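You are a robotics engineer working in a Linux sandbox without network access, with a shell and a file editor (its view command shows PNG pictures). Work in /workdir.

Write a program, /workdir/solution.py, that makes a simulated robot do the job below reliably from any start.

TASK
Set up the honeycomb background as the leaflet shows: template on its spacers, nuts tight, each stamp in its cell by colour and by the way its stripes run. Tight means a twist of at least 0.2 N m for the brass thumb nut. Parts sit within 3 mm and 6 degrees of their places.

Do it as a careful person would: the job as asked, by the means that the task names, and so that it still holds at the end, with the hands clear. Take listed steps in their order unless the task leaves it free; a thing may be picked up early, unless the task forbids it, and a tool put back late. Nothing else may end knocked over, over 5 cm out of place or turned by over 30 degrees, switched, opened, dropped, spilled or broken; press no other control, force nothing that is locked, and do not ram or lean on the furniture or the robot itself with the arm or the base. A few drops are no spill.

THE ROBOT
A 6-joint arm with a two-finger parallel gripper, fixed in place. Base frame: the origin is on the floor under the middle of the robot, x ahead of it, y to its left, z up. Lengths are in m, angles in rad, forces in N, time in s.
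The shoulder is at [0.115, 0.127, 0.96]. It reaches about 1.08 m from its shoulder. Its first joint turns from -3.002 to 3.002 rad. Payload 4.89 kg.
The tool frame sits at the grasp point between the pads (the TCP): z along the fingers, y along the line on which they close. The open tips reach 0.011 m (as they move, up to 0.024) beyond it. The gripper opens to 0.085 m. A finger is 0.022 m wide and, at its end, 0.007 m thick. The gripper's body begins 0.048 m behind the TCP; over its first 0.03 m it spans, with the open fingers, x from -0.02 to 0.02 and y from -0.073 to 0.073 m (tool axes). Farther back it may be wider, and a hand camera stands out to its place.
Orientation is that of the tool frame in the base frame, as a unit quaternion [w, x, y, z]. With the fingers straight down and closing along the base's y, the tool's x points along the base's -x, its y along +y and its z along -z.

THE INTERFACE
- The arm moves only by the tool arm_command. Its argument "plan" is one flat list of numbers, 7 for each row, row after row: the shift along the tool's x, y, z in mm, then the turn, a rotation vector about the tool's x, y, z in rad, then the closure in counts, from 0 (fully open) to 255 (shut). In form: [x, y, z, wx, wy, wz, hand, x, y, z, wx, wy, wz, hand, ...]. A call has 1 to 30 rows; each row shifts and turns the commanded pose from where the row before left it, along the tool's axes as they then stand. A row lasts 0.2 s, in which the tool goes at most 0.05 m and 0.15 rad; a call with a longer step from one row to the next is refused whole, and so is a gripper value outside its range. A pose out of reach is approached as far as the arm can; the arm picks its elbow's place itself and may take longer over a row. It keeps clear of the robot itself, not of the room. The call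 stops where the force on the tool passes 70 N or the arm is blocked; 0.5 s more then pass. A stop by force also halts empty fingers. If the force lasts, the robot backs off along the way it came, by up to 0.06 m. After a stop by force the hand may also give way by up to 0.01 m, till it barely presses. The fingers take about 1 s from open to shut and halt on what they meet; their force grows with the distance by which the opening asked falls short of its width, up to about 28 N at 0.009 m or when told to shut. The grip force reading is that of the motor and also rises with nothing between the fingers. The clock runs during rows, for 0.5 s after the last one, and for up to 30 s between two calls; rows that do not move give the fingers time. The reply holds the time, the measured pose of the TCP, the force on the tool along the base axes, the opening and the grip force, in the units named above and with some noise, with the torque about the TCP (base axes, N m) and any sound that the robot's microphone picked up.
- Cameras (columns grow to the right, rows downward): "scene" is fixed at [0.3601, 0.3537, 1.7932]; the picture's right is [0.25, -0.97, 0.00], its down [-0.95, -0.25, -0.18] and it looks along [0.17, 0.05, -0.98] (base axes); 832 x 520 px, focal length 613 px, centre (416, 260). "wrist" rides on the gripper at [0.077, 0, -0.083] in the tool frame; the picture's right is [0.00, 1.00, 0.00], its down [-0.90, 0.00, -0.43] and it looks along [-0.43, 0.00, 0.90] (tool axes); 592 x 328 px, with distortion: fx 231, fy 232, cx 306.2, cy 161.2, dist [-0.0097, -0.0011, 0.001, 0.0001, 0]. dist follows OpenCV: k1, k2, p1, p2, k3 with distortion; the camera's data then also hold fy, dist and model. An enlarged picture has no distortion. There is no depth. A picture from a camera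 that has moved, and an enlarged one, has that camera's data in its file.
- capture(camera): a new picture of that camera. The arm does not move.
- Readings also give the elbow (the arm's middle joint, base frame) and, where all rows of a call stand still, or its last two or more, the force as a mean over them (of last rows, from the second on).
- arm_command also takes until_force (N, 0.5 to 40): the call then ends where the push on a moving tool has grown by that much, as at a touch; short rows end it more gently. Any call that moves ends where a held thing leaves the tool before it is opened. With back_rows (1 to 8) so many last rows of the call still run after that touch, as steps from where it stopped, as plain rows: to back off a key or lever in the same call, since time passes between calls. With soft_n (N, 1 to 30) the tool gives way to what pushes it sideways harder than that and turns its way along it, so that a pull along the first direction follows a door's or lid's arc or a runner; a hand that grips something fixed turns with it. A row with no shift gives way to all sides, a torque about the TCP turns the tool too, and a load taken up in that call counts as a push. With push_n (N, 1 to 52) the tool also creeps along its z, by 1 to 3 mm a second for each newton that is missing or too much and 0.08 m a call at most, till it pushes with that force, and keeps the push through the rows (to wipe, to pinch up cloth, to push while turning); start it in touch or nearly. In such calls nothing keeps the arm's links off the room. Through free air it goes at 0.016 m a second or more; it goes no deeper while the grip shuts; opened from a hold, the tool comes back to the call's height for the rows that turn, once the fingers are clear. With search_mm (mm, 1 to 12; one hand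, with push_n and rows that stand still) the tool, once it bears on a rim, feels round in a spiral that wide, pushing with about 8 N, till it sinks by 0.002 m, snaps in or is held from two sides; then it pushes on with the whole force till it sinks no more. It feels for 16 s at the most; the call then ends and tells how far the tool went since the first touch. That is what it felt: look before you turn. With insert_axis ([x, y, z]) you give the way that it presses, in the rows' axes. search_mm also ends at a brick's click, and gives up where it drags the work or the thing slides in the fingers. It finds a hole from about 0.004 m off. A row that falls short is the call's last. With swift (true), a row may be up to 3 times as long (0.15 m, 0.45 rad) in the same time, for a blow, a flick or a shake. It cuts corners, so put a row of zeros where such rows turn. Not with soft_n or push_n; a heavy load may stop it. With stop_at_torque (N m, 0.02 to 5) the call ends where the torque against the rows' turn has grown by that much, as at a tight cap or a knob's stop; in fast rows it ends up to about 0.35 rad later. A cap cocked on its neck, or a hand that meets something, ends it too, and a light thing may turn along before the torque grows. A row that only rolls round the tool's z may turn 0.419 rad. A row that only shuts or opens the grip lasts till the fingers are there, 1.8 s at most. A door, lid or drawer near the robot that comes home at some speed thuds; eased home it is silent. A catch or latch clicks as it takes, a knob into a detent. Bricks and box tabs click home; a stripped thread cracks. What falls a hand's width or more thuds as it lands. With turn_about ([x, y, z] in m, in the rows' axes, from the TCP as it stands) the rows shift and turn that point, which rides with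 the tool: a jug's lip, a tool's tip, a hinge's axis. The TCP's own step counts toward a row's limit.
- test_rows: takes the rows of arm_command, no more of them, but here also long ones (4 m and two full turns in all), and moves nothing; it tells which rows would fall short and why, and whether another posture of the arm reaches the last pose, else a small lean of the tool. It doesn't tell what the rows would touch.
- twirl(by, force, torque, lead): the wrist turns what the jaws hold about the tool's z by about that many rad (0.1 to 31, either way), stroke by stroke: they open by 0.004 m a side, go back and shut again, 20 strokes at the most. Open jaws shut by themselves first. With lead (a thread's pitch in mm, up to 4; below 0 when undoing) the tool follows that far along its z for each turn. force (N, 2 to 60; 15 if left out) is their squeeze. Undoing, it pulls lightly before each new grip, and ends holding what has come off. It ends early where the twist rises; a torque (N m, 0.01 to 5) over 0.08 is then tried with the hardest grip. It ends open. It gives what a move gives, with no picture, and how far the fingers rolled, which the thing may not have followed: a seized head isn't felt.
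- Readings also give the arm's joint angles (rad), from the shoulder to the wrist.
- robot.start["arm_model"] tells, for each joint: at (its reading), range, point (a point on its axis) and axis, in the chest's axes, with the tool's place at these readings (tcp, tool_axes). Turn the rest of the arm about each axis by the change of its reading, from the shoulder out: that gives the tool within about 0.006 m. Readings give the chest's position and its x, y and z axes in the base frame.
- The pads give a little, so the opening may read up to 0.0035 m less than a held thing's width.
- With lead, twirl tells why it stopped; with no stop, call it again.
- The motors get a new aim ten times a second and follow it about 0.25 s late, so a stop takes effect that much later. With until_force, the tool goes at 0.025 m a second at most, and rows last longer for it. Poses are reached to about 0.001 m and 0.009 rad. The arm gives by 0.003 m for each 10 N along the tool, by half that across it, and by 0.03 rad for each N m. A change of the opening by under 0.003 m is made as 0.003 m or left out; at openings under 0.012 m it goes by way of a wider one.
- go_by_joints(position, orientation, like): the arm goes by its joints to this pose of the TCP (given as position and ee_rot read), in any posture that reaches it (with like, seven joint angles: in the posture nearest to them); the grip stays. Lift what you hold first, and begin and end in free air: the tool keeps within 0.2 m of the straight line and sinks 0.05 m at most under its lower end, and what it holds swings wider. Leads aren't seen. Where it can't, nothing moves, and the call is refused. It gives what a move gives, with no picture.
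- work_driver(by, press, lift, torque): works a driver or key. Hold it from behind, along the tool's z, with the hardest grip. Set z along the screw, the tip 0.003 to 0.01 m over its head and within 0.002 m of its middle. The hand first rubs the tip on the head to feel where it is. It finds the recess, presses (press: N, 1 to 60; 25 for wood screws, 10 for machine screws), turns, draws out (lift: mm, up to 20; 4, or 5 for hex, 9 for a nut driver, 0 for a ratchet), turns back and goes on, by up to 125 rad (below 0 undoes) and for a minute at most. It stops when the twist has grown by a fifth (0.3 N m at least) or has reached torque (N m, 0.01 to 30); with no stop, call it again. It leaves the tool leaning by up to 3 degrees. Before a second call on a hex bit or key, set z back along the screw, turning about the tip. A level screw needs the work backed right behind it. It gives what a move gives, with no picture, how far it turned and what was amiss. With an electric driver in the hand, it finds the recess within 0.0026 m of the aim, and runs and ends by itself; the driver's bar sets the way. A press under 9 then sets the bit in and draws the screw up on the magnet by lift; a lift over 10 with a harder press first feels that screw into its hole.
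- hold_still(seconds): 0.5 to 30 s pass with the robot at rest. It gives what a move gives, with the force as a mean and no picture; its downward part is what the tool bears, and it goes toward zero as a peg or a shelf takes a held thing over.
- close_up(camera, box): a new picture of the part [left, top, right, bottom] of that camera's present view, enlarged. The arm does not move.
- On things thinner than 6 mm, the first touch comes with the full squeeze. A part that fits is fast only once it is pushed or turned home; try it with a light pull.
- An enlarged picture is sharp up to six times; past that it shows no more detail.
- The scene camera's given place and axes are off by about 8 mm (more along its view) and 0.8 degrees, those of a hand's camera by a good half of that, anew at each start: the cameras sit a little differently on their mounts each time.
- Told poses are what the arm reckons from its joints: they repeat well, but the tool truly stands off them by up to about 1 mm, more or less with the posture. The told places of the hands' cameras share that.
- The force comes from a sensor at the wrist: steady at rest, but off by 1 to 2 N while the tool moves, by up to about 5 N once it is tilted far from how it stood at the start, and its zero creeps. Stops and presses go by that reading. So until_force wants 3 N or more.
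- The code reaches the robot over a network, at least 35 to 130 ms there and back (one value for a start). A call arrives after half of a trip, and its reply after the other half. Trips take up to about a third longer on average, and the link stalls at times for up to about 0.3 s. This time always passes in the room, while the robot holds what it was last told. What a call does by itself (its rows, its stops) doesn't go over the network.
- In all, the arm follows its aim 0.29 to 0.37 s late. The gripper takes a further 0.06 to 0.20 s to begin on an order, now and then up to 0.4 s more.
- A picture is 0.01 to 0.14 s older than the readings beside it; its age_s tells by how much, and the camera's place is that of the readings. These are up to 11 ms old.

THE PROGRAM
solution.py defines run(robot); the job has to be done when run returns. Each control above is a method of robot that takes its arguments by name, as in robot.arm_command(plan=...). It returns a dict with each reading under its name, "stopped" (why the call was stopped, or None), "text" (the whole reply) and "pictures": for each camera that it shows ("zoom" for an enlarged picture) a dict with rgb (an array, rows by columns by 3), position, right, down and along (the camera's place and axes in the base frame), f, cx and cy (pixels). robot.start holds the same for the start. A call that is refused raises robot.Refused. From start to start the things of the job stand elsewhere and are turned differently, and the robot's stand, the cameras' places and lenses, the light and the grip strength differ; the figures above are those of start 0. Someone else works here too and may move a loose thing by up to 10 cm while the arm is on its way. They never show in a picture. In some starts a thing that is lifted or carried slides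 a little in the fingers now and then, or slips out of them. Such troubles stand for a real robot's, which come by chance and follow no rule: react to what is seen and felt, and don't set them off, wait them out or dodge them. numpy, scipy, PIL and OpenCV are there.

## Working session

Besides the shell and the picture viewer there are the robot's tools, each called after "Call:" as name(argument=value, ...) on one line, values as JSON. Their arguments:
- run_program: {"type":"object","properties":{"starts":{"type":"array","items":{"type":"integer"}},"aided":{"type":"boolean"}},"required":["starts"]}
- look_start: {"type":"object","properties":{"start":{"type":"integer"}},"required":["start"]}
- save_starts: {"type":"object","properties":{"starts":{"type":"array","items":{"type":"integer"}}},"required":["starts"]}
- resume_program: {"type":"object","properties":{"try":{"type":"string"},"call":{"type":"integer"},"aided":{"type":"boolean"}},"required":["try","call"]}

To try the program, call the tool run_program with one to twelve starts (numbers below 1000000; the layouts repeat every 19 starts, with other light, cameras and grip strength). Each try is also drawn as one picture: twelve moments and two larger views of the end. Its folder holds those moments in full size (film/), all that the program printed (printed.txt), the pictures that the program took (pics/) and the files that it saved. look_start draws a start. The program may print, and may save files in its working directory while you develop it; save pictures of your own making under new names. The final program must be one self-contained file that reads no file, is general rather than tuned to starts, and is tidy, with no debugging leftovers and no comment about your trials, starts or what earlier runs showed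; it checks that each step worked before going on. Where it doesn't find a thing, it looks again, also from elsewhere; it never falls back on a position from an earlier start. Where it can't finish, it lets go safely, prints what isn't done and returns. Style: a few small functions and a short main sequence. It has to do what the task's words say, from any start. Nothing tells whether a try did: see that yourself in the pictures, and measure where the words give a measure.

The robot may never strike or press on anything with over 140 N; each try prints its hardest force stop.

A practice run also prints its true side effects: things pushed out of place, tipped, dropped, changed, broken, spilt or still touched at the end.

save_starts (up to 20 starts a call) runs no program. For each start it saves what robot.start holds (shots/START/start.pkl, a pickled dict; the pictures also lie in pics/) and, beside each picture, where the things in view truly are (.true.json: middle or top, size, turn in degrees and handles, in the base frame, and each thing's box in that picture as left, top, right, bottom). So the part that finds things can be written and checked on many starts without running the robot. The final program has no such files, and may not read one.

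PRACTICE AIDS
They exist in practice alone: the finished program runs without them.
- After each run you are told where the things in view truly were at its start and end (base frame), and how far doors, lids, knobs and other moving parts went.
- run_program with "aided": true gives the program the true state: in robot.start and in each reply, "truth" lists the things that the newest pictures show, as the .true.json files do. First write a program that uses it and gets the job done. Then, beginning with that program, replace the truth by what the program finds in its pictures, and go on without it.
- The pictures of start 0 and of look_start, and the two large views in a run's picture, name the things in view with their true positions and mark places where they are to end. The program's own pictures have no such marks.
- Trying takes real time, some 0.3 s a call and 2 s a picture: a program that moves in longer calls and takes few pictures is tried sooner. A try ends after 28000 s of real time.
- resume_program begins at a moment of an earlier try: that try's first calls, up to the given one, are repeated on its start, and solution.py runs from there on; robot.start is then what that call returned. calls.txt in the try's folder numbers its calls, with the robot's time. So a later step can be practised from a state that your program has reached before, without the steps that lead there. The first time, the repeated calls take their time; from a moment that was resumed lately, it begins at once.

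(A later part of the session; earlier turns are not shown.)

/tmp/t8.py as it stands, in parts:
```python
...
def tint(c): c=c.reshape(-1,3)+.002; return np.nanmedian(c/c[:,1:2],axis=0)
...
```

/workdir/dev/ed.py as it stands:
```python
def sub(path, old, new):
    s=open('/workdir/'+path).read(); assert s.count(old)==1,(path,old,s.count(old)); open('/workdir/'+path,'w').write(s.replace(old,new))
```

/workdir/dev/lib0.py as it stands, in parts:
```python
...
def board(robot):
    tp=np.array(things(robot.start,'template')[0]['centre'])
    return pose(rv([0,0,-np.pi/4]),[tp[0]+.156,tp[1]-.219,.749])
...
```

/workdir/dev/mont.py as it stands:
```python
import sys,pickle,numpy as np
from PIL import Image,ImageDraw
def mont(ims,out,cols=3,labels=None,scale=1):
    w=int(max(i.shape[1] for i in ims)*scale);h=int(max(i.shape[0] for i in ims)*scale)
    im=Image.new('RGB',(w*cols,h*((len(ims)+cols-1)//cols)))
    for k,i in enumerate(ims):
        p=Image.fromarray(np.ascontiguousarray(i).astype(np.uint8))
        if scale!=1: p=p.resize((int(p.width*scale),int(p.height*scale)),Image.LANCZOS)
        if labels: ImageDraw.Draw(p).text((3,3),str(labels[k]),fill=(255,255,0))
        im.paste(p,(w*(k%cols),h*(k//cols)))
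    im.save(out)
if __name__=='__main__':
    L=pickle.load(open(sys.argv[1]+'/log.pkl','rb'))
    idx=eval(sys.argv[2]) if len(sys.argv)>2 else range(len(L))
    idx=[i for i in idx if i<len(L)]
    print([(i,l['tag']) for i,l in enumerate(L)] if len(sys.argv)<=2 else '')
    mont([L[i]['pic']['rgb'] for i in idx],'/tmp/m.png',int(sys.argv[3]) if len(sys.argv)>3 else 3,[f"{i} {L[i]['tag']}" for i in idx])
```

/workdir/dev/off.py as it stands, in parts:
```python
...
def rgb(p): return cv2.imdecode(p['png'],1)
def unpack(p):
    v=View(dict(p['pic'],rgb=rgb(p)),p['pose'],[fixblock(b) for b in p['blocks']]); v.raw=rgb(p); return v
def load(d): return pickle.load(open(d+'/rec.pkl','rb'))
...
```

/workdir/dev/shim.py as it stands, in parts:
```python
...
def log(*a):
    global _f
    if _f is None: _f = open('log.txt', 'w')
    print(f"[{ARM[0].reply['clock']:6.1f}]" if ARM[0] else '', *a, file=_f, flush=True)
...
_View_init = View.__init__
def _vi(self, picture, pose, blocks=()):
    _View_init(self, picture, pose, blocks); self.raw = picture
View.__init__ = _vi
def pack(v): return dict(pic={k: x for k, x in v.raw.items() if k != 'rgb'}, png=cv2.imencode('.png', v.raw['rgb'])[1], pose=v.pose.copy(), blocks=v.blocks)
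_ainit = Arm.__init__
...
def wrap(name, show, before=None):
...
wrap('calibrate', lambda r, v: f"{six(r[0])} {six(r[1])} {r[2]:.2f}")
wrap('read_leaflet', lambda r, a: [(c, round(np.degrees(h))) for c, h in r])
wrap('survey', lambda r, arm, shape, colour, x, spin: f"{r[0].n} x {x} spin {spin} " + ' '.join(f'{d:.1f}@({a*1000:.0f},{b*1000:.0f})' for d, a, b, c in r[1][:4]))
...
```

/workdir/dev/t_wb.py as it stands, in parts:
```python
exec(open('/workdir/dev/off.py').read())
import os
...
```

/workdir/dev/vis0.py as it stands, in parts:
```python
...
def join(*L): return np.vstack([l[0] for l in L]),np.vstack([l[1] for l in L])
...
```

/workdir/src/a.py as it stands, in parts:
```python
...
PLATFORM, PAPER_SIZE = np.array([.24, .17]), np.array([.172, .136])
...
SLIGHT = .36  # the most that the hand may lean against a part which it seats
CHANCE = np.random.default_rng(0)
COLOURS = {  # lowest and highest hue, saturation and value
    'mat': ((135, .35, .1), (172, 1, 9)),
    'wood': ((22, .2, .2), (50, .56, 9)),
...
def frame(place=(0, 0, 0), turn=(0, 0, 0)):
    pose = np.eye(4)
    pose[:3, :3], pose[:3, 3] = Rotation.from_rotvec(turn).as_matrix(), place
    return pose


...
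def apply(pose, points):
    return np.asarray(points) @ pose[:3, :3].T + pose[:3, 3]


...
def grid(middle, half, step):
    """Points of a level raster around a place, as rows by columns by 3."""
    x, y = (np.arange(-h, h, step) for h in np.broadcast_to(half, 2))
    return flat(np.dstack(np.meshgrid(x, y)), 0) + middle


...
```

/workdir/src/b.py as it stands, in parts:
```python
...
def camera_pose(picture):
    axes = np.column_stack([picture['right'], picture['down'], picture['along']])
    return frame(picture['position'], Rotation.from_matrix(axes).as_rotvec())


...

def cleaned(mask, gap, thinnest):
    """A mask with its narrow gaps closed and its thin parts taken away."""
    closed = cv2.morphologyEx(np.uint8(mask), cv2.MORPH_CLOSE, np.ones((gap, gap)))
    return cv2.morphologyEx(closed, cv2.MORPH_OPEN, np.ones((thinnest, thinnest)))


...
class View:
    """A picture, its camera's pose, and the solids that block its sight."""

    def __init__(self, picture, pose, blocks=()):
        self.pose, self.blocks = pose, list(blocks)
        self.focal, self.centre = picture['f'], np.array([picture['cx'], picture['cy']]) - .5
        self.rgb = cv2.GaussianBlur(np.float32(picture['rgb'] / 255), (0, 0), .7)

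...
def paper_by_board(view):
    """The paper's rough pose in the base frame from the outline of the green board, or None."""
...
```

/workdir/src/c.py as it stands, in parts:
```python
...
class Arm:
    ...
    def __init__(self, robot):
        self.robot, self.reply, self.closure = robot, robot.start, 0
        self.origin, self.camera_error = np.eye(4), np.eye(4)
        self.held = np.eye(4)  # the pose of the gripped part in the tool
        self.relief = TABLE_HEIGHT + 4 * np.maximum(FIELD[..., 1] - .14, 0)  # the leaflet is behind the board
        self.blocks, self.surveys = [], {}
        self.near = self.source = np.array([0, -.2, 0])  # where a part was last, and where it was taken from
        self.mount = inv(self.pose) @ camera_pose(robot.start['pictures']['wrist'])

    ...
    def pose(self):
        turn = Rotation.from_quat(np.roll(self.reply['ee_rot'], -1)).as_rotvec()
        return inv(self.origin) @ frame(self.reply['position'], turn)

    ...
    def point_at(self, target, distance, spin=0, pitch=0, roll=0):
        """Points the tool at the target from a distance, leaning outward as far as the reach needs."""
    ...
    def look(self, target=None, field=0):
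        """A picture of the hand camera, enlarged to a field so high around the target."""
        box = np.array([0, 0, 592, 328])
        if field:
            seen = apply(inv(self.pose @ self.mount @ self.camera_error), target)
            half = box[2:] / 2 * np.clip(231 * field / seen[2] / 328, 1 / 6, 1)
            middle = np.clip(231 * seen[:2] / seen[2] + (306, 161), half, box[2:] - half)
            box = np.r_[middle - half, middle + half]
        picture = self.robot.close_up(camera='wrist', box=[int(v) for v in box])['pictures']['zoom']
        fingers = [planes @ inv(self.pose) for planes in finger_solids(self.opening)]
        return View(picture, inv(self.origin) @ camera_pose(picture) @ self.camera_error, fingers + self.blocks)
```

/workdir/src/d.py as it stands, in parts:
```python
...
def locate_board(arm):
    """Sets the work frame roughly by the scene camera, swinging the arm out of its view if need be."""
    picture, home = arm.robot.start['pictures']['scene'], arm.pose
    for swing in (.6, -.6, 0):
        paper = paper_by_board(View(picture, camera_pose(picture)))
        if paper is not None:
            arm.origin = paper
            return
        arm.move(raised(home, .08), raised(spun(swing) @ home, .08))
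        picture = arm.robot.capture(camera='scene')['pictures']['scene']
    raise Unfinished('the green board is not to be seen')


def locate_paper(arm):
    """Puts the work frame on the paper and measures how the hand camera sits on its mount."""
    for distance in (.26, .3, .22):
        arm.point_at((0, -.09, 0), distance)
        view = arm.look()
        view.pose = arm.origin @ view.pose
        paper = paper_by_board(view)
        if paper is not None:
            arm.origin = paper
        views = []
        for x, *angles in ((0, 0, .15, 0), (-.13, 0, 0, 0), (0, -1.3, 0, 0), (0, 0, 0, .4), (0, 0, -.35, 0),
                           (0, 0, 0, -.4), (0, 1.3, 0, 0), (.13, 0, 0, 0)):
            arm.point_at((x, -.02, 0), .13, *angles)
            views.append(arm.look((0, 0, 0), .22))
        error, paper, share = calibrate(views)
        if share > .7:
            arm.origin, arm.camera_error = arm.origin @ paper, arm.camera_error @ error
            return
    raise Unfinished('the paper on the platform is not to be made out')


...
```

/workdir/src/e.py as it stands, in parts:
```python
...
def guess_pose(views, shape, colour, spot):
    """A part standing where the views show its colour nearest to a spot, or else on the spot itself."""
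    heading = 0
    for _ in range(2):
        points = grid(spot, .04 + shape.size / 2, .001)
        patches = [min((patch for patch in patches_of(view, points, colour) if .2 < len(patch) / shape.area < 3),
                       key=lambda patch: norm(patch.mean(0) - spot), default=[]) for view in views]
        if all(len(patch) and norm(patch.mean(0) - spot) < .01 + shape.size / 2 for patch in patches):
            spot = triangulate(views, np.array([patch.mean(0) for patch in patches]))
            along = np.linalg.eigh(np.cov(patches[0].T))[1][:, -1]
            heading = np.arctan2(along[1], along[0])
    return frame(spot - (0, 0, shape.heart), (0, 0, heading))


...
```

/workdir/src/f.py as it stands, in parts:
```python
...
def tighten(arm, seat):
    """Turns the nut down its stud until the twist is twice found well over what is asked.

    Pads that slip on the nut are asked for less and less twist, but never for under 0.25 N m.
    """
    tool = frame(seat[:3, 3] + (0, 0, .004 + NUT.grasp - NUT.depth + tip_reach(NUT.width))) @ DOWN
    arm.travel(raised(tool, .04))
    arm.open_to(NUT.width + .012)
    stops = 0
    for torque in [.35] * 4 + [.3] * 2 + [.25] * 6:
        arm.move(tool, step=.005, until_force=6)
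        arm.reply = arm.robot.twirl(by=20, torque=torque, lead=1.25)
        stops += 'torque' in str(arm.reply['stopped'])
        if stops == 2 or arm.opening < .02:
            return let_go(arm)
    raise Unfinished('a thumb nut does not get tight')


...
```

```bash
cd /workdir; cat > /tmp/e7.py <<'EOF'
exec(open('/workdir/dev/ed.py').read())
sub('src/a.py', "CHANCE = np.random.default_rng(0)\n", "CHANCE = np.random.default_rng(0)\nROOM_TINT, PLATFORM_TINT = (1.07, 1, .84), (1.03, 1, .98)  # red, green and blue without a colour cast\n")
sub('src/b.py', '''def cleaned(mask, gap, thinnest):''', '''def white_balance(colours, tint):
    """The gains for red, green and blue that give these colours the tint."""
    colours = colours.reshape(-1, 3) + .002
    return tint / np.nanmedian(colours / colours[:, 1:2], axis=0)


def cleaned(mask, gap, thinnest):''')
sub('src/b.py', '''    def __init__(self, picture, pose, blocks=()):''', '''    def __init__(self, picture, pose, gains, blocks=()):''')
sub('src/b.py', '''np.float32(picture['rgb'] / 255)''', '''np.float32(picture['rgb'] / 255 * gains)''')
sub('src/c.py', '''        self.origin, self.camera_error = np.eye(4), np.eye(4)
''', '''        self.origin, self.camera_error, self.gains = np.eye(4), np.eye(4), np.ones(3)
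''')
sub('src/c.py', '''        return View(picture, inv(self.origin) @ camera_pose(picture) @ self.camera_error, fingers + self.blocks)
''', '''        pose = inv(self.origin) @ camera_pose(picture) @ self.camera_error
        return View(picture, pose, self.gains, fingers + self.blocks)
''')
sub('src/d.py', '''paper_by_board(View(picture, camera_pose(picture)))''', '''paper_by_board(View(picture, camera_pose(picture), white_balance(picture['rgb'] / 255, ROOM_TINT)))''')
sub('src/d.py', '''def locate_paper(arm):''', '''def balance_colours(arm):
    """Measures the hand camera's colour cast on the platform, the brightest thing around the origin."""
    colours = arm.look().colours(grid(0, PLATFORM / 2, .003))
    arm.gains = arm.gains * white_balance(colours[colours[..., 1] >= np.nanmedian(colours[..., 1])], PLATFORM_TINT)


def locate_paper(arm):''')
sub('src/d.py', '''        arm.point_at((0, -.09, 0), distance)
        view = arm.look()
''', '''        arm.point_at((0, -.09, 0), distance)
        balance_colours(arm)
        view = arm.look()
''')
sub('dev/shim.py', '''def _vi(self, picture, pose, blocks=()):
    _View_init(self, picture, pose, blocks); self.raw = picture''', '''def _vi(self, picture, pose, gains, blocks=()):
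    _View_init(self, picture, pose, gains, blocks); self.raw = picture; self.gains = gains''')
sub('dev/shim.py', '''pose=v.pose.copy(), blocks=v.blocks)''', '''pose=v.pose.copy(), blocks=v.blocks, gains=v.gains)''')
sub('dev/shim.py', '''wrap('read_leaflet',''', '''wrap('balance_colours', lambda r, arm: np.round(arm.gains, 3).tolist())
wrap('read_leaflet',''')
sub('dev/off.py', '''p['pose'],[fixblock''', '''p['pose'],p.get('gains',1),[fixblock''')
EOF
python3 /tmp/e7.py; awk 'length>120{print FILENAME": "FNR}' src/*.py
cat > /tmp/t9.py <<'EOF'
exec(open('/workdir/dev/off.py').read())
D=pickle.load(open('/tmp/first.pkl','rb'))
G={};H={};G2={}
def bal(v,off=0):
    c=v.colours(grid(off,PLATFORM/2,.003)); return white_balance(c[c[...,1]>=np.nanmedian(c[...,1])],PLATFORM_TINT), np.nanmean(np.nanmax(c,-1)>.98), np.nanmedian(c[c[...,1]>=np.nanmedian(c[...,1])][:,1])
for s,L in D.items():
    v=unpack(L[0]); G[s],clip,lev=bal(v); c=v.colours(grid(0,PLATFORM/2,.003)); H[s]=white_balance(c,PLATFORM_TINT)
    offs=[np.abs(np.log(bal(v,np.array(o))[0]/G[s])).max() for o in ((.1,0,0),(-.1,0,0),(0,.1,0),(0,-.1,0))]
    p=dict(L[0],gains=G[s]); a=paper_by_board(v); b=paper_by_board(unpack(p))
    print(s,G[s],H[s],'clip',round(clip,2),'lev',round(lev,2),'offs',np.array(offs),None if a is None else a[:3,3]*1000,None if b is None else b[:3,3]*1000)
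print(np.median(list(G.values()),0),np.median(list(H.values()),0))
EOF
OMP_NUM_THREADS=1 python3 /tmp/t9.py 2>&1 | cut -c1-170
```

```text
2 [1.05 1.   0.95] [1.05 1.   0.93] clip 0.0 lev 0.45 offs [0.21 0.41 0.11 0.87] [ -4.93 -94.71   5.68] [ -5.24 -94.63   5.42]
3 [1.   1.   1.04] [0.99 1.   1.02] clip 0.0 lev 0.37 offs [0.69 0.8  0.22 0.84] [ -9.07 -97.37 -15.14] [ -9.07 -97.37 -15.14]
7 [1.   1.   1.01] [1.   1.   0.99] clip 0.0 lev 0.4 offs [0.44 0.83 0.08 0.83] [  -1.62 -109.26    7.21] [  -1.62 -109.26    7.21]
10 [1.01 1.   1.03] [1.01 1.   1.01] clip 0.0 lev 0.38 offs [0.46 0.21 0.22 0.83] [-19.69 -92.45  -0.21] [-19.75 -92.61  -0.25]
17 [0.99 1.   0.99] [0.98 1.   0.98] clip 0.0 lev 0.45 offs [0.64 0.83 0.23 0.83] [-14.86 -85.7   10.09] [-15.2  -85.66  10.13]
4 [0.99 1.   1.04] [0.99 1.   1.03] clip 0.0 lev 0.5 offs [0.75 0.55 0.21 0.91] [  3.89 -91.57  -3.01] [  2.53 -91.36  -3.69]
190 [1.   1.   1.02] [1. 1. 1.] clip 0.0 lev 0.41 offs [0.28 0.5  0.23 0.84] [  6.87 -82.98  -3.47] [  6.87 -82.98  -3.47]
191 [1.   1.   1.01] [1. 1. 1.] clip 0.0 lev 0.49 offs [0.28 0.64 0.23 0.82] [  6.29 -77.78 -13.58] [  6.29 -77.78 -13.58]
194 [1.   1.   1.03] [0.99 1.   1.02] clip 0.0 lev 0.42 offs [0.72 0.83 0.23 0.84] [ 11.6  -77.02  13.04] [ 11.18 -76.87  12.67]
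196 [1.01 1.   1.04] [1.   1.   1.02] clip 0.0 lev 0.36 offs [0.74 0.83 0.04 0.85] [ 11.12 -76.54  -1.53] [ 11.07 -76.56  -1.48]
198 [1.07 1.   1.03] [1.08 1.   1.02] clip 0.0 lev 0.48 offs [0.24 0.31 0.24 0.83] [ 13.76 -90.65   2.98] [ 13.93 -91.08   2.83]
199 [1.02 1.   1.02] [1. 1. 1.] clip 0.0 lev 0.37 offs [0.71 0.8  0.04 0.83] [-17.79 -92.72 -17.61] [-17.79 -92.65 -17.61]
201 [0.97 1.   1.03] [0.96 1.   1.02] clip 0.0 lev 0.34 offs [0.22 0.57 0.25 0.86] [  1.79 -88.82   0.27] [  1.83 -88.76   0.34]
202 [1.08 1.   1.01] [0.98 1.   0.99] clip 0.0 lev 0.32 offs [0.65 0.74 0.21 0.8 ] [-23.21 -72.52 -18.53] [-23.5  -72.26 -19.13]
203 [1.01 1.   1.  ] [1.01 1.   0.97] clip 0.0 lev 0.36 offs [0.14 0.73 0.23 0.86] [  23.02 -103.01    4.54] [  23.02 -103.01    4.54]
204 [1.04 1.   1.  ] [1.04 1.   0.98] clip 0.0 lev 0.38 offs [0.58 0.6  0.24 0.86] [  4.52 -80.55   1.89] [  4.75 -80.6    1.85]
206 [1.1  1.   0.97] [1.11 1.   0.94] clip 0.0 lev 0.38 offs [0.47 0.88 0.23 0.87] [   8.23 -103.21   -2.82] [   8.32 -102.7    -3.12]
208 [1.04 1.   0.98] [1.04 1.   0.97] clip 0.0 lev 0.38 offs [0.53 0.25 0.04 0.84] [ -7.03 -97.24  -0.24] [ -7.05 -97.11  -0.24]
209 [0.93 1.   1.04] [0.91 1.   1.03] clip 0.0 lev 0.35 offs [0.24 0.7  0.28 0.94] [-10.04 -81.22  -1.09] [-10.01 -81.99  -0.68]
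210 [1.01 1.   1.03] [1.01 1.   1.02] clip 0.0 lev 0.4 offs [0.48 0.69 0.22 0.84] [  3.38 -92.29 -10.43] [  3.38 -92.28 -10.44]
211 [1.12 1.   0.96] [1.12 1.   0.94] clip 0.0 lev 0.42 offs [0.51 0.84 0.1  0.85] [  4.39 -70.53 -24.07] [  4.46 -70.86 -27.37]
212 [1.05 1.   1.09] [1.03 1.   1.04] clip 0.0 lev 0.3 offs [0.64 0.88 0.19 0.84] [  16.58 -110.09   -7.24] [  16.39 -109.87   -7.43]
213 [0.99 1.   1.08] [0.98 1.   1.06] clip 0.0 lev 0.35 offs [0.25 0.24 0.24 0.86] [ 20.18 -94.13   2.85] [ 19.62 -93.24   2.84]
214 [1.01 1.   1.02] [1.   1.   1.01] clip 0.0 lev 0.44 offs [0.34 0.52 0.05 0.81] [-11.66 -93.07  -4.53] [-11.64 -93.16  -4.53]
216 [1.1  1.   1.02] [1.03 1.   1.02] clip 0.0 lev 0.44 offs [0.64 0.81 0.22 0.89] [  9.17 -73.76  10.44] [  8.23 -73.49   9.61]
219 [1.03 1.   1.03] [1.03 1.   1.01] clip 0.0 lev 0.35 offs [0.42 0.69 0.24 0.89] [  4.66 -92.38  -8.7 ] [  4.68 -92.33  -8.84]
220 [1.   1.   1.06] [0.99 1.   1.05] clip 0.0 lev 0.36 offs [0.66 0.68 0.25 0.85] [-24.76 -96.06  18.64] [-25.69 -95.81  17.89]
222 [1.01 1.   1.02] [1. 1. 1.] clip 0.0 lev 0.37 offs [0.69 0.56 0.25 0.86] [-11.04 -83.09 -18.69] [-11.04 -83.27 -18.71]
224 [0.99 1.   1.  ] [0.98 1.   0.98] clip 0.0 lev 0.32 offs [0.72 0.89 0.24 0.84] [  -1.75 -110.95   -4.42] [  -1.72 -110.95   -4.4 ]
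226 [1.01 1.   1.02] [1. 1. 1.] clip 0.0 lev 0.44 offs [0.39 0.76 0.22 0.84] [-20.33 -90.57 -13.77] [-20.33 -91.04 -13.83]
228 [1.   1.   1.05] [0.97 1.   1.06] clip 0.0 lev 0.3 offs [0.32 0.65 0.26 0.99] [  -9.3  -100.11    3.39] [  -9.19 -100.13    3.48]
229 [0.98 1.   1.05] [0.98 1.   1.04] clip 0.0 lev 0.36 offs [0.58 0.83 0.23 0.84] [  2.76 -83.94  11.72] [  2.78 -84.02  11.75]
231 [1.   1.   1.06] [0.99 1.   1.03] clip 0.0 lev 0.37 offs [0.62 0.82 0.21 0.83] [  10.24 -109.61  -14.39] [  10.17 -109.66  -14.37]
234 [1.06 1.   0.94] [1.06 1.   0.93] clip 0.0 lev 0.4 offs [0.47 0.25 0.05 0.85] [ -5.59 -95.94   8.09] [ -5.72 -96.02   7.96]
235 [1.01 1.   1.  ] [1.01 1.   0.99] clip 0.0 lev 0.4 offs [0.2  0.43 0.06 0.86] [  -2.49 -107.69   16.63] [  -2.49 -107.7    16.63]
236 [1.02 1.   1.05] [1.02 1.   1.04] clip 0.0 lev 0.33 offs [0.61 0.61 0.24 0.89] [  8.18 -84.75   2.18] [  7.55 -84.59   1.7 ]
237 [1.   1.   0.99] [1.   1.   0.97] clip 0.0 lev 0.45 offs [0.55 0.79 0.18 0.84] [ -9.67 -84.46   8.21] [ -9.67 -84.46   8.21]
240 [1.04 1.   0.98] [1.04 1.   0.96] clip 0.0 lev 0.39 offs [0.75 0.91 0.21 0.86] [  -4.17 -101.84  -15.28] [  -4.18 -101.79  -15.44]
241 [1.   1.   1.04] [1.   1.   1.03] clip 0.0 lev 0.38 offs [0.38 0.44 0.25 0.84] [  0.65 -98.02   2.93] [  0.65 -98.02   2.93]
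242 [1.01 1.   1.02] [1.01 1.   1.  ] clip 0.0 lev 0.42 offs [0.39 0.2  0.23 0.85] [ -0.86 -83.45  -7.95] [ -0.78 -83.42  -8.02]
244 [1.02 1.   0.99] [1.   1.   0.96] clip 0.0 lev 0.37 offs [0.73 0.58 0.23 0.84] [-11.54 -99.27 -18.07] [-11.64 -99.24 -18.17]
246 [1.04 1.   1.  ] [1.04 1.   0.99] clip 0.0 lev 0.32 offs [0.24 0.57 0.13 0.85] [ 23.5  -86.33  -0.47] [ 23.61 -86.22  -0.6 ]
247 [1.21 1.   1.  ] [1.06 1.   0.98] clip 0.0 lev 0.38 offs [0.62 0.76 0.23 0.74] [  3.41 -66.41   5.16] [  3.19 -66.74   4.38]
250 [1.01 1.   0.99] [1.   1.   0.97] clip 0.0 lev 0.38 offs [0.54 0.84 0.22 0.91] [ -7.08 -79.44  -1.62] [ -7.16 -79.36  -1.66]
251 [0.99 1.   1.03] [0.99 1.   1.02] clip 0.0 lev 0.38 offs [0.69 0.86 0.23 0.84] [  11.74 -115.9     7.44] [  11.84 -115.5     7.46]
253 [1.01 1.   1.05] [1.   1.   1.02] clip 0.0 lev 0.41 offs [0.77 0.88 0.07 0.82] [ -1.49 -72.95  19.05] [ -2.21 -72.69  18.43]
255 [1.05 1.   0.99] [1.04 1.   0.97] clip 0.0 lev 0.37 offs [0.68 0.64 0.25 0.86] [-16.84 -87.59  10.06] [-16.57 -87.57   9.73]
256 [1.08 1.   1.  ] [1.01 1.   0.98] clip 0.0 lev 0.48 offs [0.64 0.74 0.2  0.76] [ 15.24 -75.97  15.57] [ 15.08 -75.69  15.34]
257 [1.   1.   1.08] [0.98 1.   1.06] clip 0.0 lev 0.36 offs [0.74 0.8  0.21 0.81] [-17.53 -97.75 -11.55] [-17.52 -97.75 -11.55]
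258 [1.01 1.   0.96] [1.   1.   0.95] clip 0.0 lev 0.4 offs [0.61 0.81 0.23 0.85] [  7.12 -78.44   0.7 ] [  7.11 -78.43   0.72]
259 [1.01 1.   0.97] [1.01 1.   0.96] clip 0.0 lev 0.4 offs [0.45 0.62 0.24 0.85] [-15.48 -98.33  20.5 ] [-15.48 -98.33  20.5 ]
260 [1.   1.   1.05] [0.99 1.   1.04] clip 0.0 lev 0.38 offs [0.76 0.8  0.24 0.84] [ -6.51 -96.04 -19.28] [ -6.55 -96.2  -19.29]
264 [1.03 1.   0.97] [1.03 1.   0.94] clip 0.0 lev 0.46 offs [0.33 0.38 0.21 0.86] [  1.69 -83.49 -11.68] [  1.67 -83.44 -11.82]
266 [1.56 1.   0.8 ] [1.61 1.   0.76] clip 0.0 lev 0.4 offs [0.67 0.9  0.23 0.88] None [  1.26 -82.88  21.28]
267 [1.2  1.   1.01] [1.01 1.   0.98] clip 0.0 lev 0.47 offs [0.4  0.64 0.27 0.67] [ 31.12 -92.01 -15.34] [ 30.99 -92.28 -16.35]
268 [0.98 1.   1.07] [0.98 1.   1.06] clip 0.0 lev 0.52 offs [0.34 0.51 0.2  0.84] [  5.47 -97.36  12.28] [  1.46 -96.35   8.94]
269 [1.02 1.   0.99] [1.02 1.   0.98] clip 0.0 lev 0.45 offs [0.33 0.67 0.24 0.84] [  5.65 -86.06   8.6 ] [  5.61 -86.4    8.55]
271 [1.02 1.   1.01] [1.02 1.   1.  ] clip 0.0 lev 0.32 offs [0.28 0.47 0.05 0.9 ] [ -9.27 -88.63   1.54] [ -9.33 -88.61   1.49]
273 [1.03 1.   1.02] [1.03 1.   1.01] clip 0.0 lev 0.39 offs [0.6  0.83 0.23 0.84] [ 13.57 -79.32  13.3 ] [ 12.73 -79.97  12.38]
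276 [0.96 1.   1.06] [0.94 1.   1.05] clip 0.0 lev 0.37 offs [0.71 0.84 0.23 0.82] [ -5.51 -98.19 -14.3 ] [ -5.57 -98.59 -14.36]
279 [0.99 1.   1.03] [0.99 1.   1.02] clip 0.0 lev 0.43 offs [0.18 0.22 0.23 0.87] [   5.18 -102.61    9.53] [   5.86 -102.83   10.11]
280 [0.99 1.   1.08] [0.98 1.   1.07] clip 0.0 lev 0.35 offs [0.72 0.81 0.23 0.86] [-17.71 -81.96   5.63] [-18.92 -81.74   5.04]
281 [1.27 1.   1.04] [1.   1.   1.02] clip 0.0 lev 0.42 offs [0.45 0.62 0.34 0.56] [  0.4  -52.71 -85.09] [ -0.21 -51.57 -87.06]
282 [0.96 1.   1.05] [0.95 1.   1.03] clip 0.0 lev 0.47 offs [0.49 0.8  0.23 0.83] [-11.33 -78.5    2.64] [-10.17 -81.31   2.89]
284 [0.99 1.   1.01] [0.98 1.   1.  ] clip 0.0 lev 0.32 offs [0.77 0.88 0.18 0.87] [ -9.5  -80.42   3.97] [ -9.39 -80.46   4.07]
[1.01 1.   1.02] [1. 1. 1.]
```

```bash
cd /workdir; cat > /tmp/e8.py <<'EOF'
exec(open('/workdir/dev/ed.py').read())
sub('src/d.py', '''def balance_colours(arm):
    """Measures the hand camera's colour cast on the platform, the brightest thing around the origin."""
    colours = arm.look().colours(grid(0, PLATFORM / 2, .003))
    arm.gains = arm.gains * white_balance(colours[colours[..., 1] >= np.nanmedian(colours[..., 1])], PLATFORM_TINT)
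''', '''def look_at_board(arm):
    """Betters the work frame by the board's outline, and the hand camera's colours by the platform's tint."""
    view = arm.look()
    view.pose = arm.origin @ view.pose
    paper = paper_by_board(view)
    if paper is not None:
        arm.origin = paper
    platform = view.colours(apply(arm.origin, grid(0, PLATFORM / 2, .003)))
    arm.gains = arm.gains * white_balance(platform, PLATFORM_TINT)
''')
sub('src/d.py', '''        balance_colours(arm)
        view = arm.look()
        view.pose = arm.origin @ view.pose
        paper = paper_by_board(view)
        if paper is not None:
            arm.origin = paper
        views = []
''', '''        for _ in range(2):
            look_at_board(arm)
        views = []
''')
sub('dev/shim.py', "wrap('balance_colours', lambda r, arm: np.round(arm.gains, 3).tolist())", "wrap('look_at_board', lambda r, arm: f'{np.round(arm.gains, 3).tolist()} {arm.origin[:3, 3] * 1000}')")
EOF
python3 /tmp/e8.py; awk 'length>120{print FILENAME": "FNR}' src/*.py
cat > /tmp/t9.py <<'EOF'
exec(open('/workdir/dev/off.py').read())
D=pickle.load(open('/tmp/first.pkl','rb'))
O=frame((0,.6,0))
def sim(p,cast):
    gains=np.ones(3); origin=O.copy()
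    im=np.uint8((rgb(p)*np.array(cast)).clip(0,255))
    for _ in range(2):
        v=View(dict(p['pic'],rgb=im),O@p['pose'],gains); paper=paper_by_board(v)
        if paper is not None: origin=paper
        gains=gains*white_balance(v.colours(apply(origin,grid(0,PLATFORM/2,.003))),PLATFORM_TINT)
    return gains*cast,(None if paper is None else paper[:3,3])
ref={s:sim(L[0],(1,1,1)) for s,L in D.items()}
print(np.median([g for g,_ in ref.values()],0),[s for s,(g,p) in ref.items() if p is None])
for cast in ((.62,1,1.3),(.8,1,1.15),(.9,1,1.1),(1.3,1,.8),(1.6,1,.7),(1.2,1,1.2),(.8,1,.8)):
    r={s:sim(L[0],cast) for s,L in D.items()}
    print(cast,'none',[s for s,(g,p) in r.items() if p is None],'gain err',max(abs(np.log(r[s][0]/ref[s][0])).max() for s in r).round(3),'pos err',max(norm(p-ref[s][1]) for s,(g,p) in r.items() if p is not None).round(4))
EOF
OMP_NUM_THREADS=1 python3 /tmp/t9.py 2>&1 | cut -c1-170
for s in 279 281; do echo == $s; grep -a twirl runs/029_start$s/log.txt | cut -c1-260; done
```

```text
[1. 1. 1.] []
(0.62, 1, 1.3) none [] gain err 0.03 pos err 0.0075
(0.8, 1, 1.15) none [] gain err 0.013 pos err 0.002
(0.9, 1, 1.1) none [] gain err 0.014 pos err 0.002
(1.3, 1, 0.8) none [250] gain err 1.056 pos err 0.0019
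(1.6, 1, 0.7) none [] gain err 0.018 pos err 0.0019
(1.2, 1, 1.2) none [] gain err 0.01 pos err 0.0019
(0.8, 1, 0.8) none [] gain err 0.013 pos err 0.0014
== 279
[ 304.4]      twirl {'by': 20, 'torque': 0.35, 'lead': 1.25} None [-0.5, 0.0, 0.2] [-0.01, -0.07, 0.0] [0.498, 0.7102, 0.8064] 0.0412 ['fingers rolled: 18.326']
[ 372.9]      twirl {'by': 20, 'torque': 0.35, 'lead': 1.25} None [-1.0, 0.7, 0.2] [-0.09, -0.15, 0.0] [0.4977, 0.7107, 0.8073] 0.0415 ['fingers rolled: 18.326']
[ 441.8]      twirl {'by': 20, 'torque': 0.35, 'lead': 1.25} None [-1.1, 0.9, 0.2] [-0.15, -0.16, 0.0] [0.4983, 0.7105, 0.8098] 0.0415 ['fingers rolled: 10.926']
[ 522.5]      twirl {'by': 20, 'torque': 0.35, 'lead': 1.25} None [-0.6, 0.5, 0.3] [-0.09, -0.1, 0.0] [0.4984, 0.7108, 0.8105] 0.0415 ['fingers rolled: 15.184']
[ 589.5]      twirl {'by': 20, 'torque': 0.3, 'lead': 1.25} None [-1.2, 0.4, 0.2] [-0.09, -0.18, 0.0] [0.4981, 0.7104, 0.8085] 0.0415 ['fingers rolled: 15.184']
[ 655.1]      twirl {'by': 20, 'torque': 0.3, 'lead': 1.25} None [-1.7, 0.3, -0.3] [-0.07, -0.26, 0.0] [0.4979, 0.7102, 0.8081] 0.0415 ['fingers rolled: 15.184']
[ 719.6]      twirl {'by': 20, 'torque': 0.25, 'lead': 1.25} the twist at the wrist rose to the torque asked for [-1.2, 0.3, 0.1] [-0.08, -0.18, 0.0] [0.498, 0.7107, 0.8087] 0.0409 ['fingers rolled: 7.627']
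[ 786.7]      twirl {'by': 20, 'torque': 0.25, 'lead': 1.25} the twist at the wrist rose to the torque asked for [-0.4, 0.4, 0.0] [-0.08, -0.08, 0.0] [0.4986, 0.7109, 0.8097] 0.0409 ['fingers rolled: 0.873']
[ 930.6]      twirl {'by': 20, 'torque': 0.35, 'lead': 1.25} None [-0.8, -0.2, 0.2] [0.0, -0.13, -0.01] [0.6401, 0.5695, 0.8072] 0.0403 ['fingers rolled: 18.5']
[ 999.4]      twirl {'by': 20, 'torque': 0.35, 'lead': 1.25} None [-1.0, 0.7, -0.1] [-0.11, -0.15, 0.0] [0.6396, 0.5693, 0.8076] 0.0415 ['fingers rolled: 18.5']
[1068.0]      twirl {'by': 20, 'torque': 0.35, 'lead': 1.25} it turns too hard, or the strokes slip, at about 0.34 N m [-0.9, 0.5, -0.2] [-0.09, -0.14, -0.02] [0.6398, 0.5696, 0.8112] 0.0403 ['fingers rolled: 3.386']
[1098.8]      twirl {'by': 20, 'torque': 0.35, 'lead': 1.25} the twist at the wrist rose to the torque asked for [-0.9, 0.1, -0.2] [-0.04, -0.15, -0.01] [0.6403, 0.5695, 0.8092] 0.0403 ['fingers rolled: 12.811']
[1168.1]      twirl {'by': 20, 'torque': 0.3, 'lead': 1.25} None [-0.9, 0.8, -0.1] [-0.14, -0.15, -0.01] [0.6401, 0.5695, 0.8091] 0.0397 ['fingers rolled: 15.359']
[1232.6]      twirl {'by': 20, 'torque': 0.3, 'lead': 1.25} None [-0.9, 0.4, -0.1] [-0.08, -0.15, -0.02] [0.6406, 0.5691, 0.8096] 0.04 ['fingers rolled: 7.418']
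[1296.9]      twirl {'by': 20, 'torque': 0.25, 'lead': 1.25} the twist at the wrist rose to the torque asked for [-1.2, 0.6, 0.1] [-0.11, -0.2, -0.01] [0.6402, 0.5695, 0.8101] 0.0397 ['fingers rolled: 0.017']
== 281
[ 208.1]      twirl {'by': 20, 'torque': 0.35, 'lead': 1.25} None [1.3, -0.1, 0.3] [0.03, 0.18, 0.02] [0.4984, 0.7111, 0.8072] 0.0392 ['fingers rolled: 18.326']
[ 278.4]      twirl {'by': 20, 'torque': 0.35, 'lead': 1.25} None [0.7, 0.6, -0.5] [-0.06, 0.11, 0.01] [0.4986, 0.711, 0.8055] 0.0405 ['fingers rolled: 18.326']
[ 348.4]      twirl {'by': 20, 'torque': 0.35, 'lead': 1.25} the twist at the wrist rose to the torque asked for [0.8, 0.9, 0.2] [-0.11, 0.14, 0.01] [0.4987, 0.7113, 0.809] 0.0405 ['fingers rolled: 3.334']
[ 387.9]      twirl {'by': 20, 'torque': 0.35, 'lead': 1.25} the twist at the wrist rose to the torque asked for [0.4, 0.7, 0.4] [-0.07, 0.06, 0.05] [0.4984, 0.711, 0.8092] 0.0405 ['fingers rolled: 3.962']
[ 510.7]      twirl {'by': 20, 'torque': 0.35, 'lead': 1.25} None [0.7, 1.2, 0.4] [-0.14, 0.11, 0.03] [0.6402, 0.5695, 0.8069] 0.0405 ['fingers rolled: 18.5']
[ 580.9]      twirl {'by': 20, 'torque': 0.35, 'lead': 1.25} None [0.7, 0.4, -0.1] [-0.02, 0.12, 0.04] [0.6402, 0.5694, 0.805] 0.0416 ['fingers rolled: 18.5']
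[ 651.0]      twirl {'by': 20, 'torque': 0.35, 'lead': 1.25} the twist at the wrist rose to the torque asked for [0.5, 0.1, 0.2] [0.02, 0.1, 0.0] [0.64, 0.5693, 0.8079] 0.0396 ['fingers rolled: 10.786']
[ 717.5]      twirl {'by': 20, 'torque': 0.35, 'lead': 1.25} None [0.8, 0.0, 0.1] [0.02, 0.12, 0.02] [0.6398, 0.5696, 0.8077] 0.0407 ['fingers rolled: 10.769']
[ 798.1]      twirl {'by': 20, 'torque': 0.3, 'lead': 1.25} None [1.0, 0.7, 0.6] [-0.09, 0.16, 0.03] [0.6404, 0.5698, 0.8083] 0.0411 ['fingers rolled: 15.376']
[ 873.7]      twirl {'by': 20, 'torque': 0.3, 'lead': 1.25} None [0.4, 1.4, 0.1] [-0.16, 0.04, 0.01] [0.6399, 0.5693, 0.8089] 0.0411 ['fingers rolled: 7.959']
[ 940.4]      twirl {'by': 20, 'torque': 0.25, 'lead': 1.25} the twist at the wrist rose to the torque asked for [1.0, 0.8, -0.7] [-0.07, 0.13, 0.01] [0.6401, 0.5691, 0.8088] 0.0416 ['fingers rolled: 0.157']
```

```bash
cd /workdir; cat > /tmp/e9.py <<'EOF'
exec(open('/workdir/dev/ed.py').read())
sub('src/d.py', '''    """Betters the work frame by the board's outline, and the hand camera's colours by the platform's tint."""
    view = arm.look()
''', '''    """Takes the hand camera's colour cast out by the platform, then betters the work frame by the board."""
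    arm.gains = arm.gains * white_balance(arm.look().colours(grid(0, PLATFORM / 2, .003)), PLATFORM_TINT)
    view = arm.look()
''')
sub('src/d.py', '''    platform = view.colours(apply(arm.origin, grid(0, PLATFORM / 2, .003)))
    arm.gains = arm.gains * white_balance(platform, PLATFORM_TINT)
''', '')
sub('src/d.py', '''        for _ in range(2):
            look_at_board(arm)
''', '''        look_at_board(arm)
''')
EOF
python3 /tmp/e9.py; sed -n 1,45p src/d.py
python3 - <<'EOF'
import glob,re
for d in sorted(glob.glob('/workdir/runs/02[2-9]*')):
    try: L=open(d+'/log.txt').read().split('\n')
    except: continue
    o=''
    for l in L:
        if '===== gold thumb' in l: o+=' |'
        m=re.search(r"twirl \{.*'torque': ([\d.]+).*?\} (.*?) \[",l)
        if m: o+=' '+m[1][1:]+('T' if 'torque' in m[2] else '-' if m[2]=='None' else 'S'+''.join(re.findall(r'0(\.\d+)',m[2])))
    if 'T' in o: print(d[-12:],o)
EOF
```

```text
# ---------------------------------------------------------------- the workplace and the leaflet

def locate_board(arm):
    """Sets the work frame roughly by the scene camera, swinging the arm out of its view if need be."""
    picture, home = arm.robot.start['pictures']['scene'], arm.pose
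    for swing in (.6, -.6, 0):
        paper = paper_by_board(View(picture, camera_pose(picture), white_balance(picture['rgb'] / 255, ROOM_TINT)))
        if paper is not None:
            arm.origin = paper
            return
        arm.move(raised(home, .08), raised(spun(swing) @ home, .08))
        picture = arm.robot.capture(camera='scene')['pictures']['scene']
    raise Unfinished('the green board is not to be seen')


def look_at_board(arm):
    """Takes the hand camera's colour cast out by the platform, then betters the work frame by the board."""
    arm.gains = arm.gains * white_balance(arm.look().colours(grid(0, PLATFORM / 2, .003)), PLATFORM_TINT)
    view = arm.look()
    view.pose = arm.origin @ view.pose
    paper = paper_by_board(view)
    if paper is not None:
        arm.origin = paper


def locate_paper(arm):
    """Puts the work frame on the paper and measures how the hand camera sits on its mount."""
    for distance in (.26, .3, .22):
        arm.point_at((0, -.09, 0), distance)
        look_at_board(arm)
        views = []
        for x, *angles in ((0, 0, .15, 0), (-.13, 0, 0, 0), (0, -1.3, 0, 0), (0, 0, 0, .4), (0, 0, -.35, 0),
                           (0, 0, 0, -.4), (0, 1.3, 0, 0), (.13, 0, 0, 0)):
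            arm.point_at((x, -.02, 0), .13, *angles)
            views.append(arm.look((0, 0, 0), .22))
        error, paper, share = calibrate(views)
        if share > .7:
            arm.origin, arm.camera_error = arm.origin @ paper, arm.camera_error @ error
            return
    raise Unfinished('the paper on the platform is not to be made out')


def read_label(colours_at):
    """A stamp's colour, the share of its label that has it, and the heading of its stripes."""
    points = grid(0, .014, .001).reshape(-1, 3)
022_start209  | .35- .35- .35T .35T | .35- .35- .35T .35T
022_start210  | .35- .35- .35T .35T | .35- .35- .35T .35T
022_start211  | .35- .35- .35T .35T | .35- .35- .35T .35T
022_start212  | .35- .35- .35T .35T | .35- .35- .35T .35T
022_start213  | .35- .35- .35T .35T | .35- .35- .35T .35T
022_start214  | .35- .35- .35T .35T | .35- .35- .35T .35T
022_start216  | .35- .35- .35T .35T | .35- .35- .35- .35- .35T .35- .35T .35- .35-
022_start219  | .35- .35- .35T .35T | .35- .35- .35T .35T
022_start220  | .35- .35- .35T .35T | .35- .35- .35T .35T
022_start222  | .35- .35- .35T .35T | .35- .35- .35T .35T
022_start224  | .35- .35- .35T .35T | .35- .35- .35T .35T
022_start226  | .35- .35- .35T .35T | .35- .35- .35T .35T
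028_start216  | .35- .35- .35S.29 .35- .3T .3T | .35- .35- .35T .35T
028_start247  | .35- .35- .35T .35T | .35- .35- .35T .35T
028_start250  | .35- .35- .35T .35T | .35- .35- .35T .35T
028_start251  | .35- .35- .35T .35T | .35- .35- .35T .35T
028_start253  | .35- .35- .35T .35T | .35- .35- .35T .35T
028_start255  | .35- .35- .35T .35T | .35- .35- .35T .35T
028_start256  | .35- .35- .35T .35T | .35- .35- .35T .35- .3T
028_start257  | .35- .35- .35T .35- .3T | .35- .35- .35T .35T
028_start258  | .35- .35- .35- .35T .3- .3T | .35- .35- .35- .35- .3T .3T
028_start259  | .35- .35- .35T .35- .3T | .35- .35- .35- .35T .3T
028_start260  | .35- .35- .35T .35T | .35- .35- .35T .35T
028_start264  | .35- .35- .35T .35- .3T | .35- .35- .35T .35- .3T
029_start267  | .35- .35- .35T .35T | .35- .35- .35T .35T
029_start268  | .35- .35- .35T .35T | .35- .35- .35T .35T
029_start269  | .35- .35- .35T .35T | .35- .35- .35T .35T
029_start271  | .35- .35- .35T .35T | .35- .35- .35T .35T
029_start273  | .35- .35- .35T .35T | .35- .35- .35T .35T
029_start276  | .35- .35- .35T .35T | .35- .35- .35T .35T
029_start279  | .35- .35- .35- .35- .3- .3- .25T .25T | .35- .35- .35S.34 .35T .3- .3- .25T
029_start280  | .35- .35- .35T .35- .3T | .35- .35- .35T .35T
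029_start281  | .35- .35- .35T .35T | .35- .35- .35T .35- .3- .3- .25T
029_start282  | .35- .35- .35T .35T | .35- .35- .35T .35T
029_start284  | .35- .35- .35T .35T | .35- .35- .35T .35T
```

```bash
cd /workdir; cat > /tmp/e10.py <<'EOF'
exec(open('/workdir/dev/ed.py').read())
sub('src/f.py', "[.35] * 4 + [.3] * 2 + [.25] * 6:", "[.35] * 4 + [.3] * 2 + [.25] * 4 + [.22] * 4:")
sub('src/f.py', '''    """Turns the nut down its stud until the twist is twice found well over what is asked.

    Pads that slip on the nut are asked for less and less twist, but never for under 0.25 N m.
''', '''    """Turns the nut down its stud until the twist is twice found over the 0.2 N m that make it tight.

    Pads that slip on the nut are asked for less and less margin.
''')
EOF
python3 /tmp/e10.py; cat src/*.py dev/shim.py > solution.py; python3 -c "import ast;ast.parse(open('/workdir/solution.py').read())"; cat dev/summ.py | head -40
```

```text
import sys,re,glob,collections
# per run: the installs that took long, with counts of the events
for d in sorted(glob.glob(f'/workdir/runs/{sys.argv[1]}*')):
    t=open(d+'/log.txt').read(); parts=re.split(r'(?=\[ *[\d.]+\] install >)',t)[1:]; out=[]
    end=float(re.findall(r'\[ *([\d.]+)\]',t)[-1]); T=[float(re.match(r'\[ *([\d.]+)',p)[1]) for p in parts]+[end]
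    lim=float(sys.argv[2]) if len(sys.argv)>2 else 100
    for i,p in enumerate(parts):
        dur=T[i+1]-T[i]; name=re.search(r'===== (\w+ \w+)',p)[1]
        if dur>lim+(200 if 'twirl' in p else 0):
            ev={k:len(re.findall(v,p)) for k,v in dict(drop='DROP',slip='MISSED in carry',pg='MISSED in plan',pick='MISSED in pick',grip='MISSED in measure',noinsp='inspect False',surv='survey',setd='set_down >',low='lower False',unseat='seated False').items()}
            ev['slip']-=ev['drop']
            out.append(f"   {T[i]:.0f}+{dur:.0f} {name}: "+' '.join(f'{k}{v}' for k,v in ev.items() if v))
    print(d.split('/')[-1],f'end {end:.0f} drops',t.count('DROP'),'slips',t.count('MISSED in carry')-t.count('DROP'),'parts',len(parts)); print('\n'.join(out)) if out else 0
```

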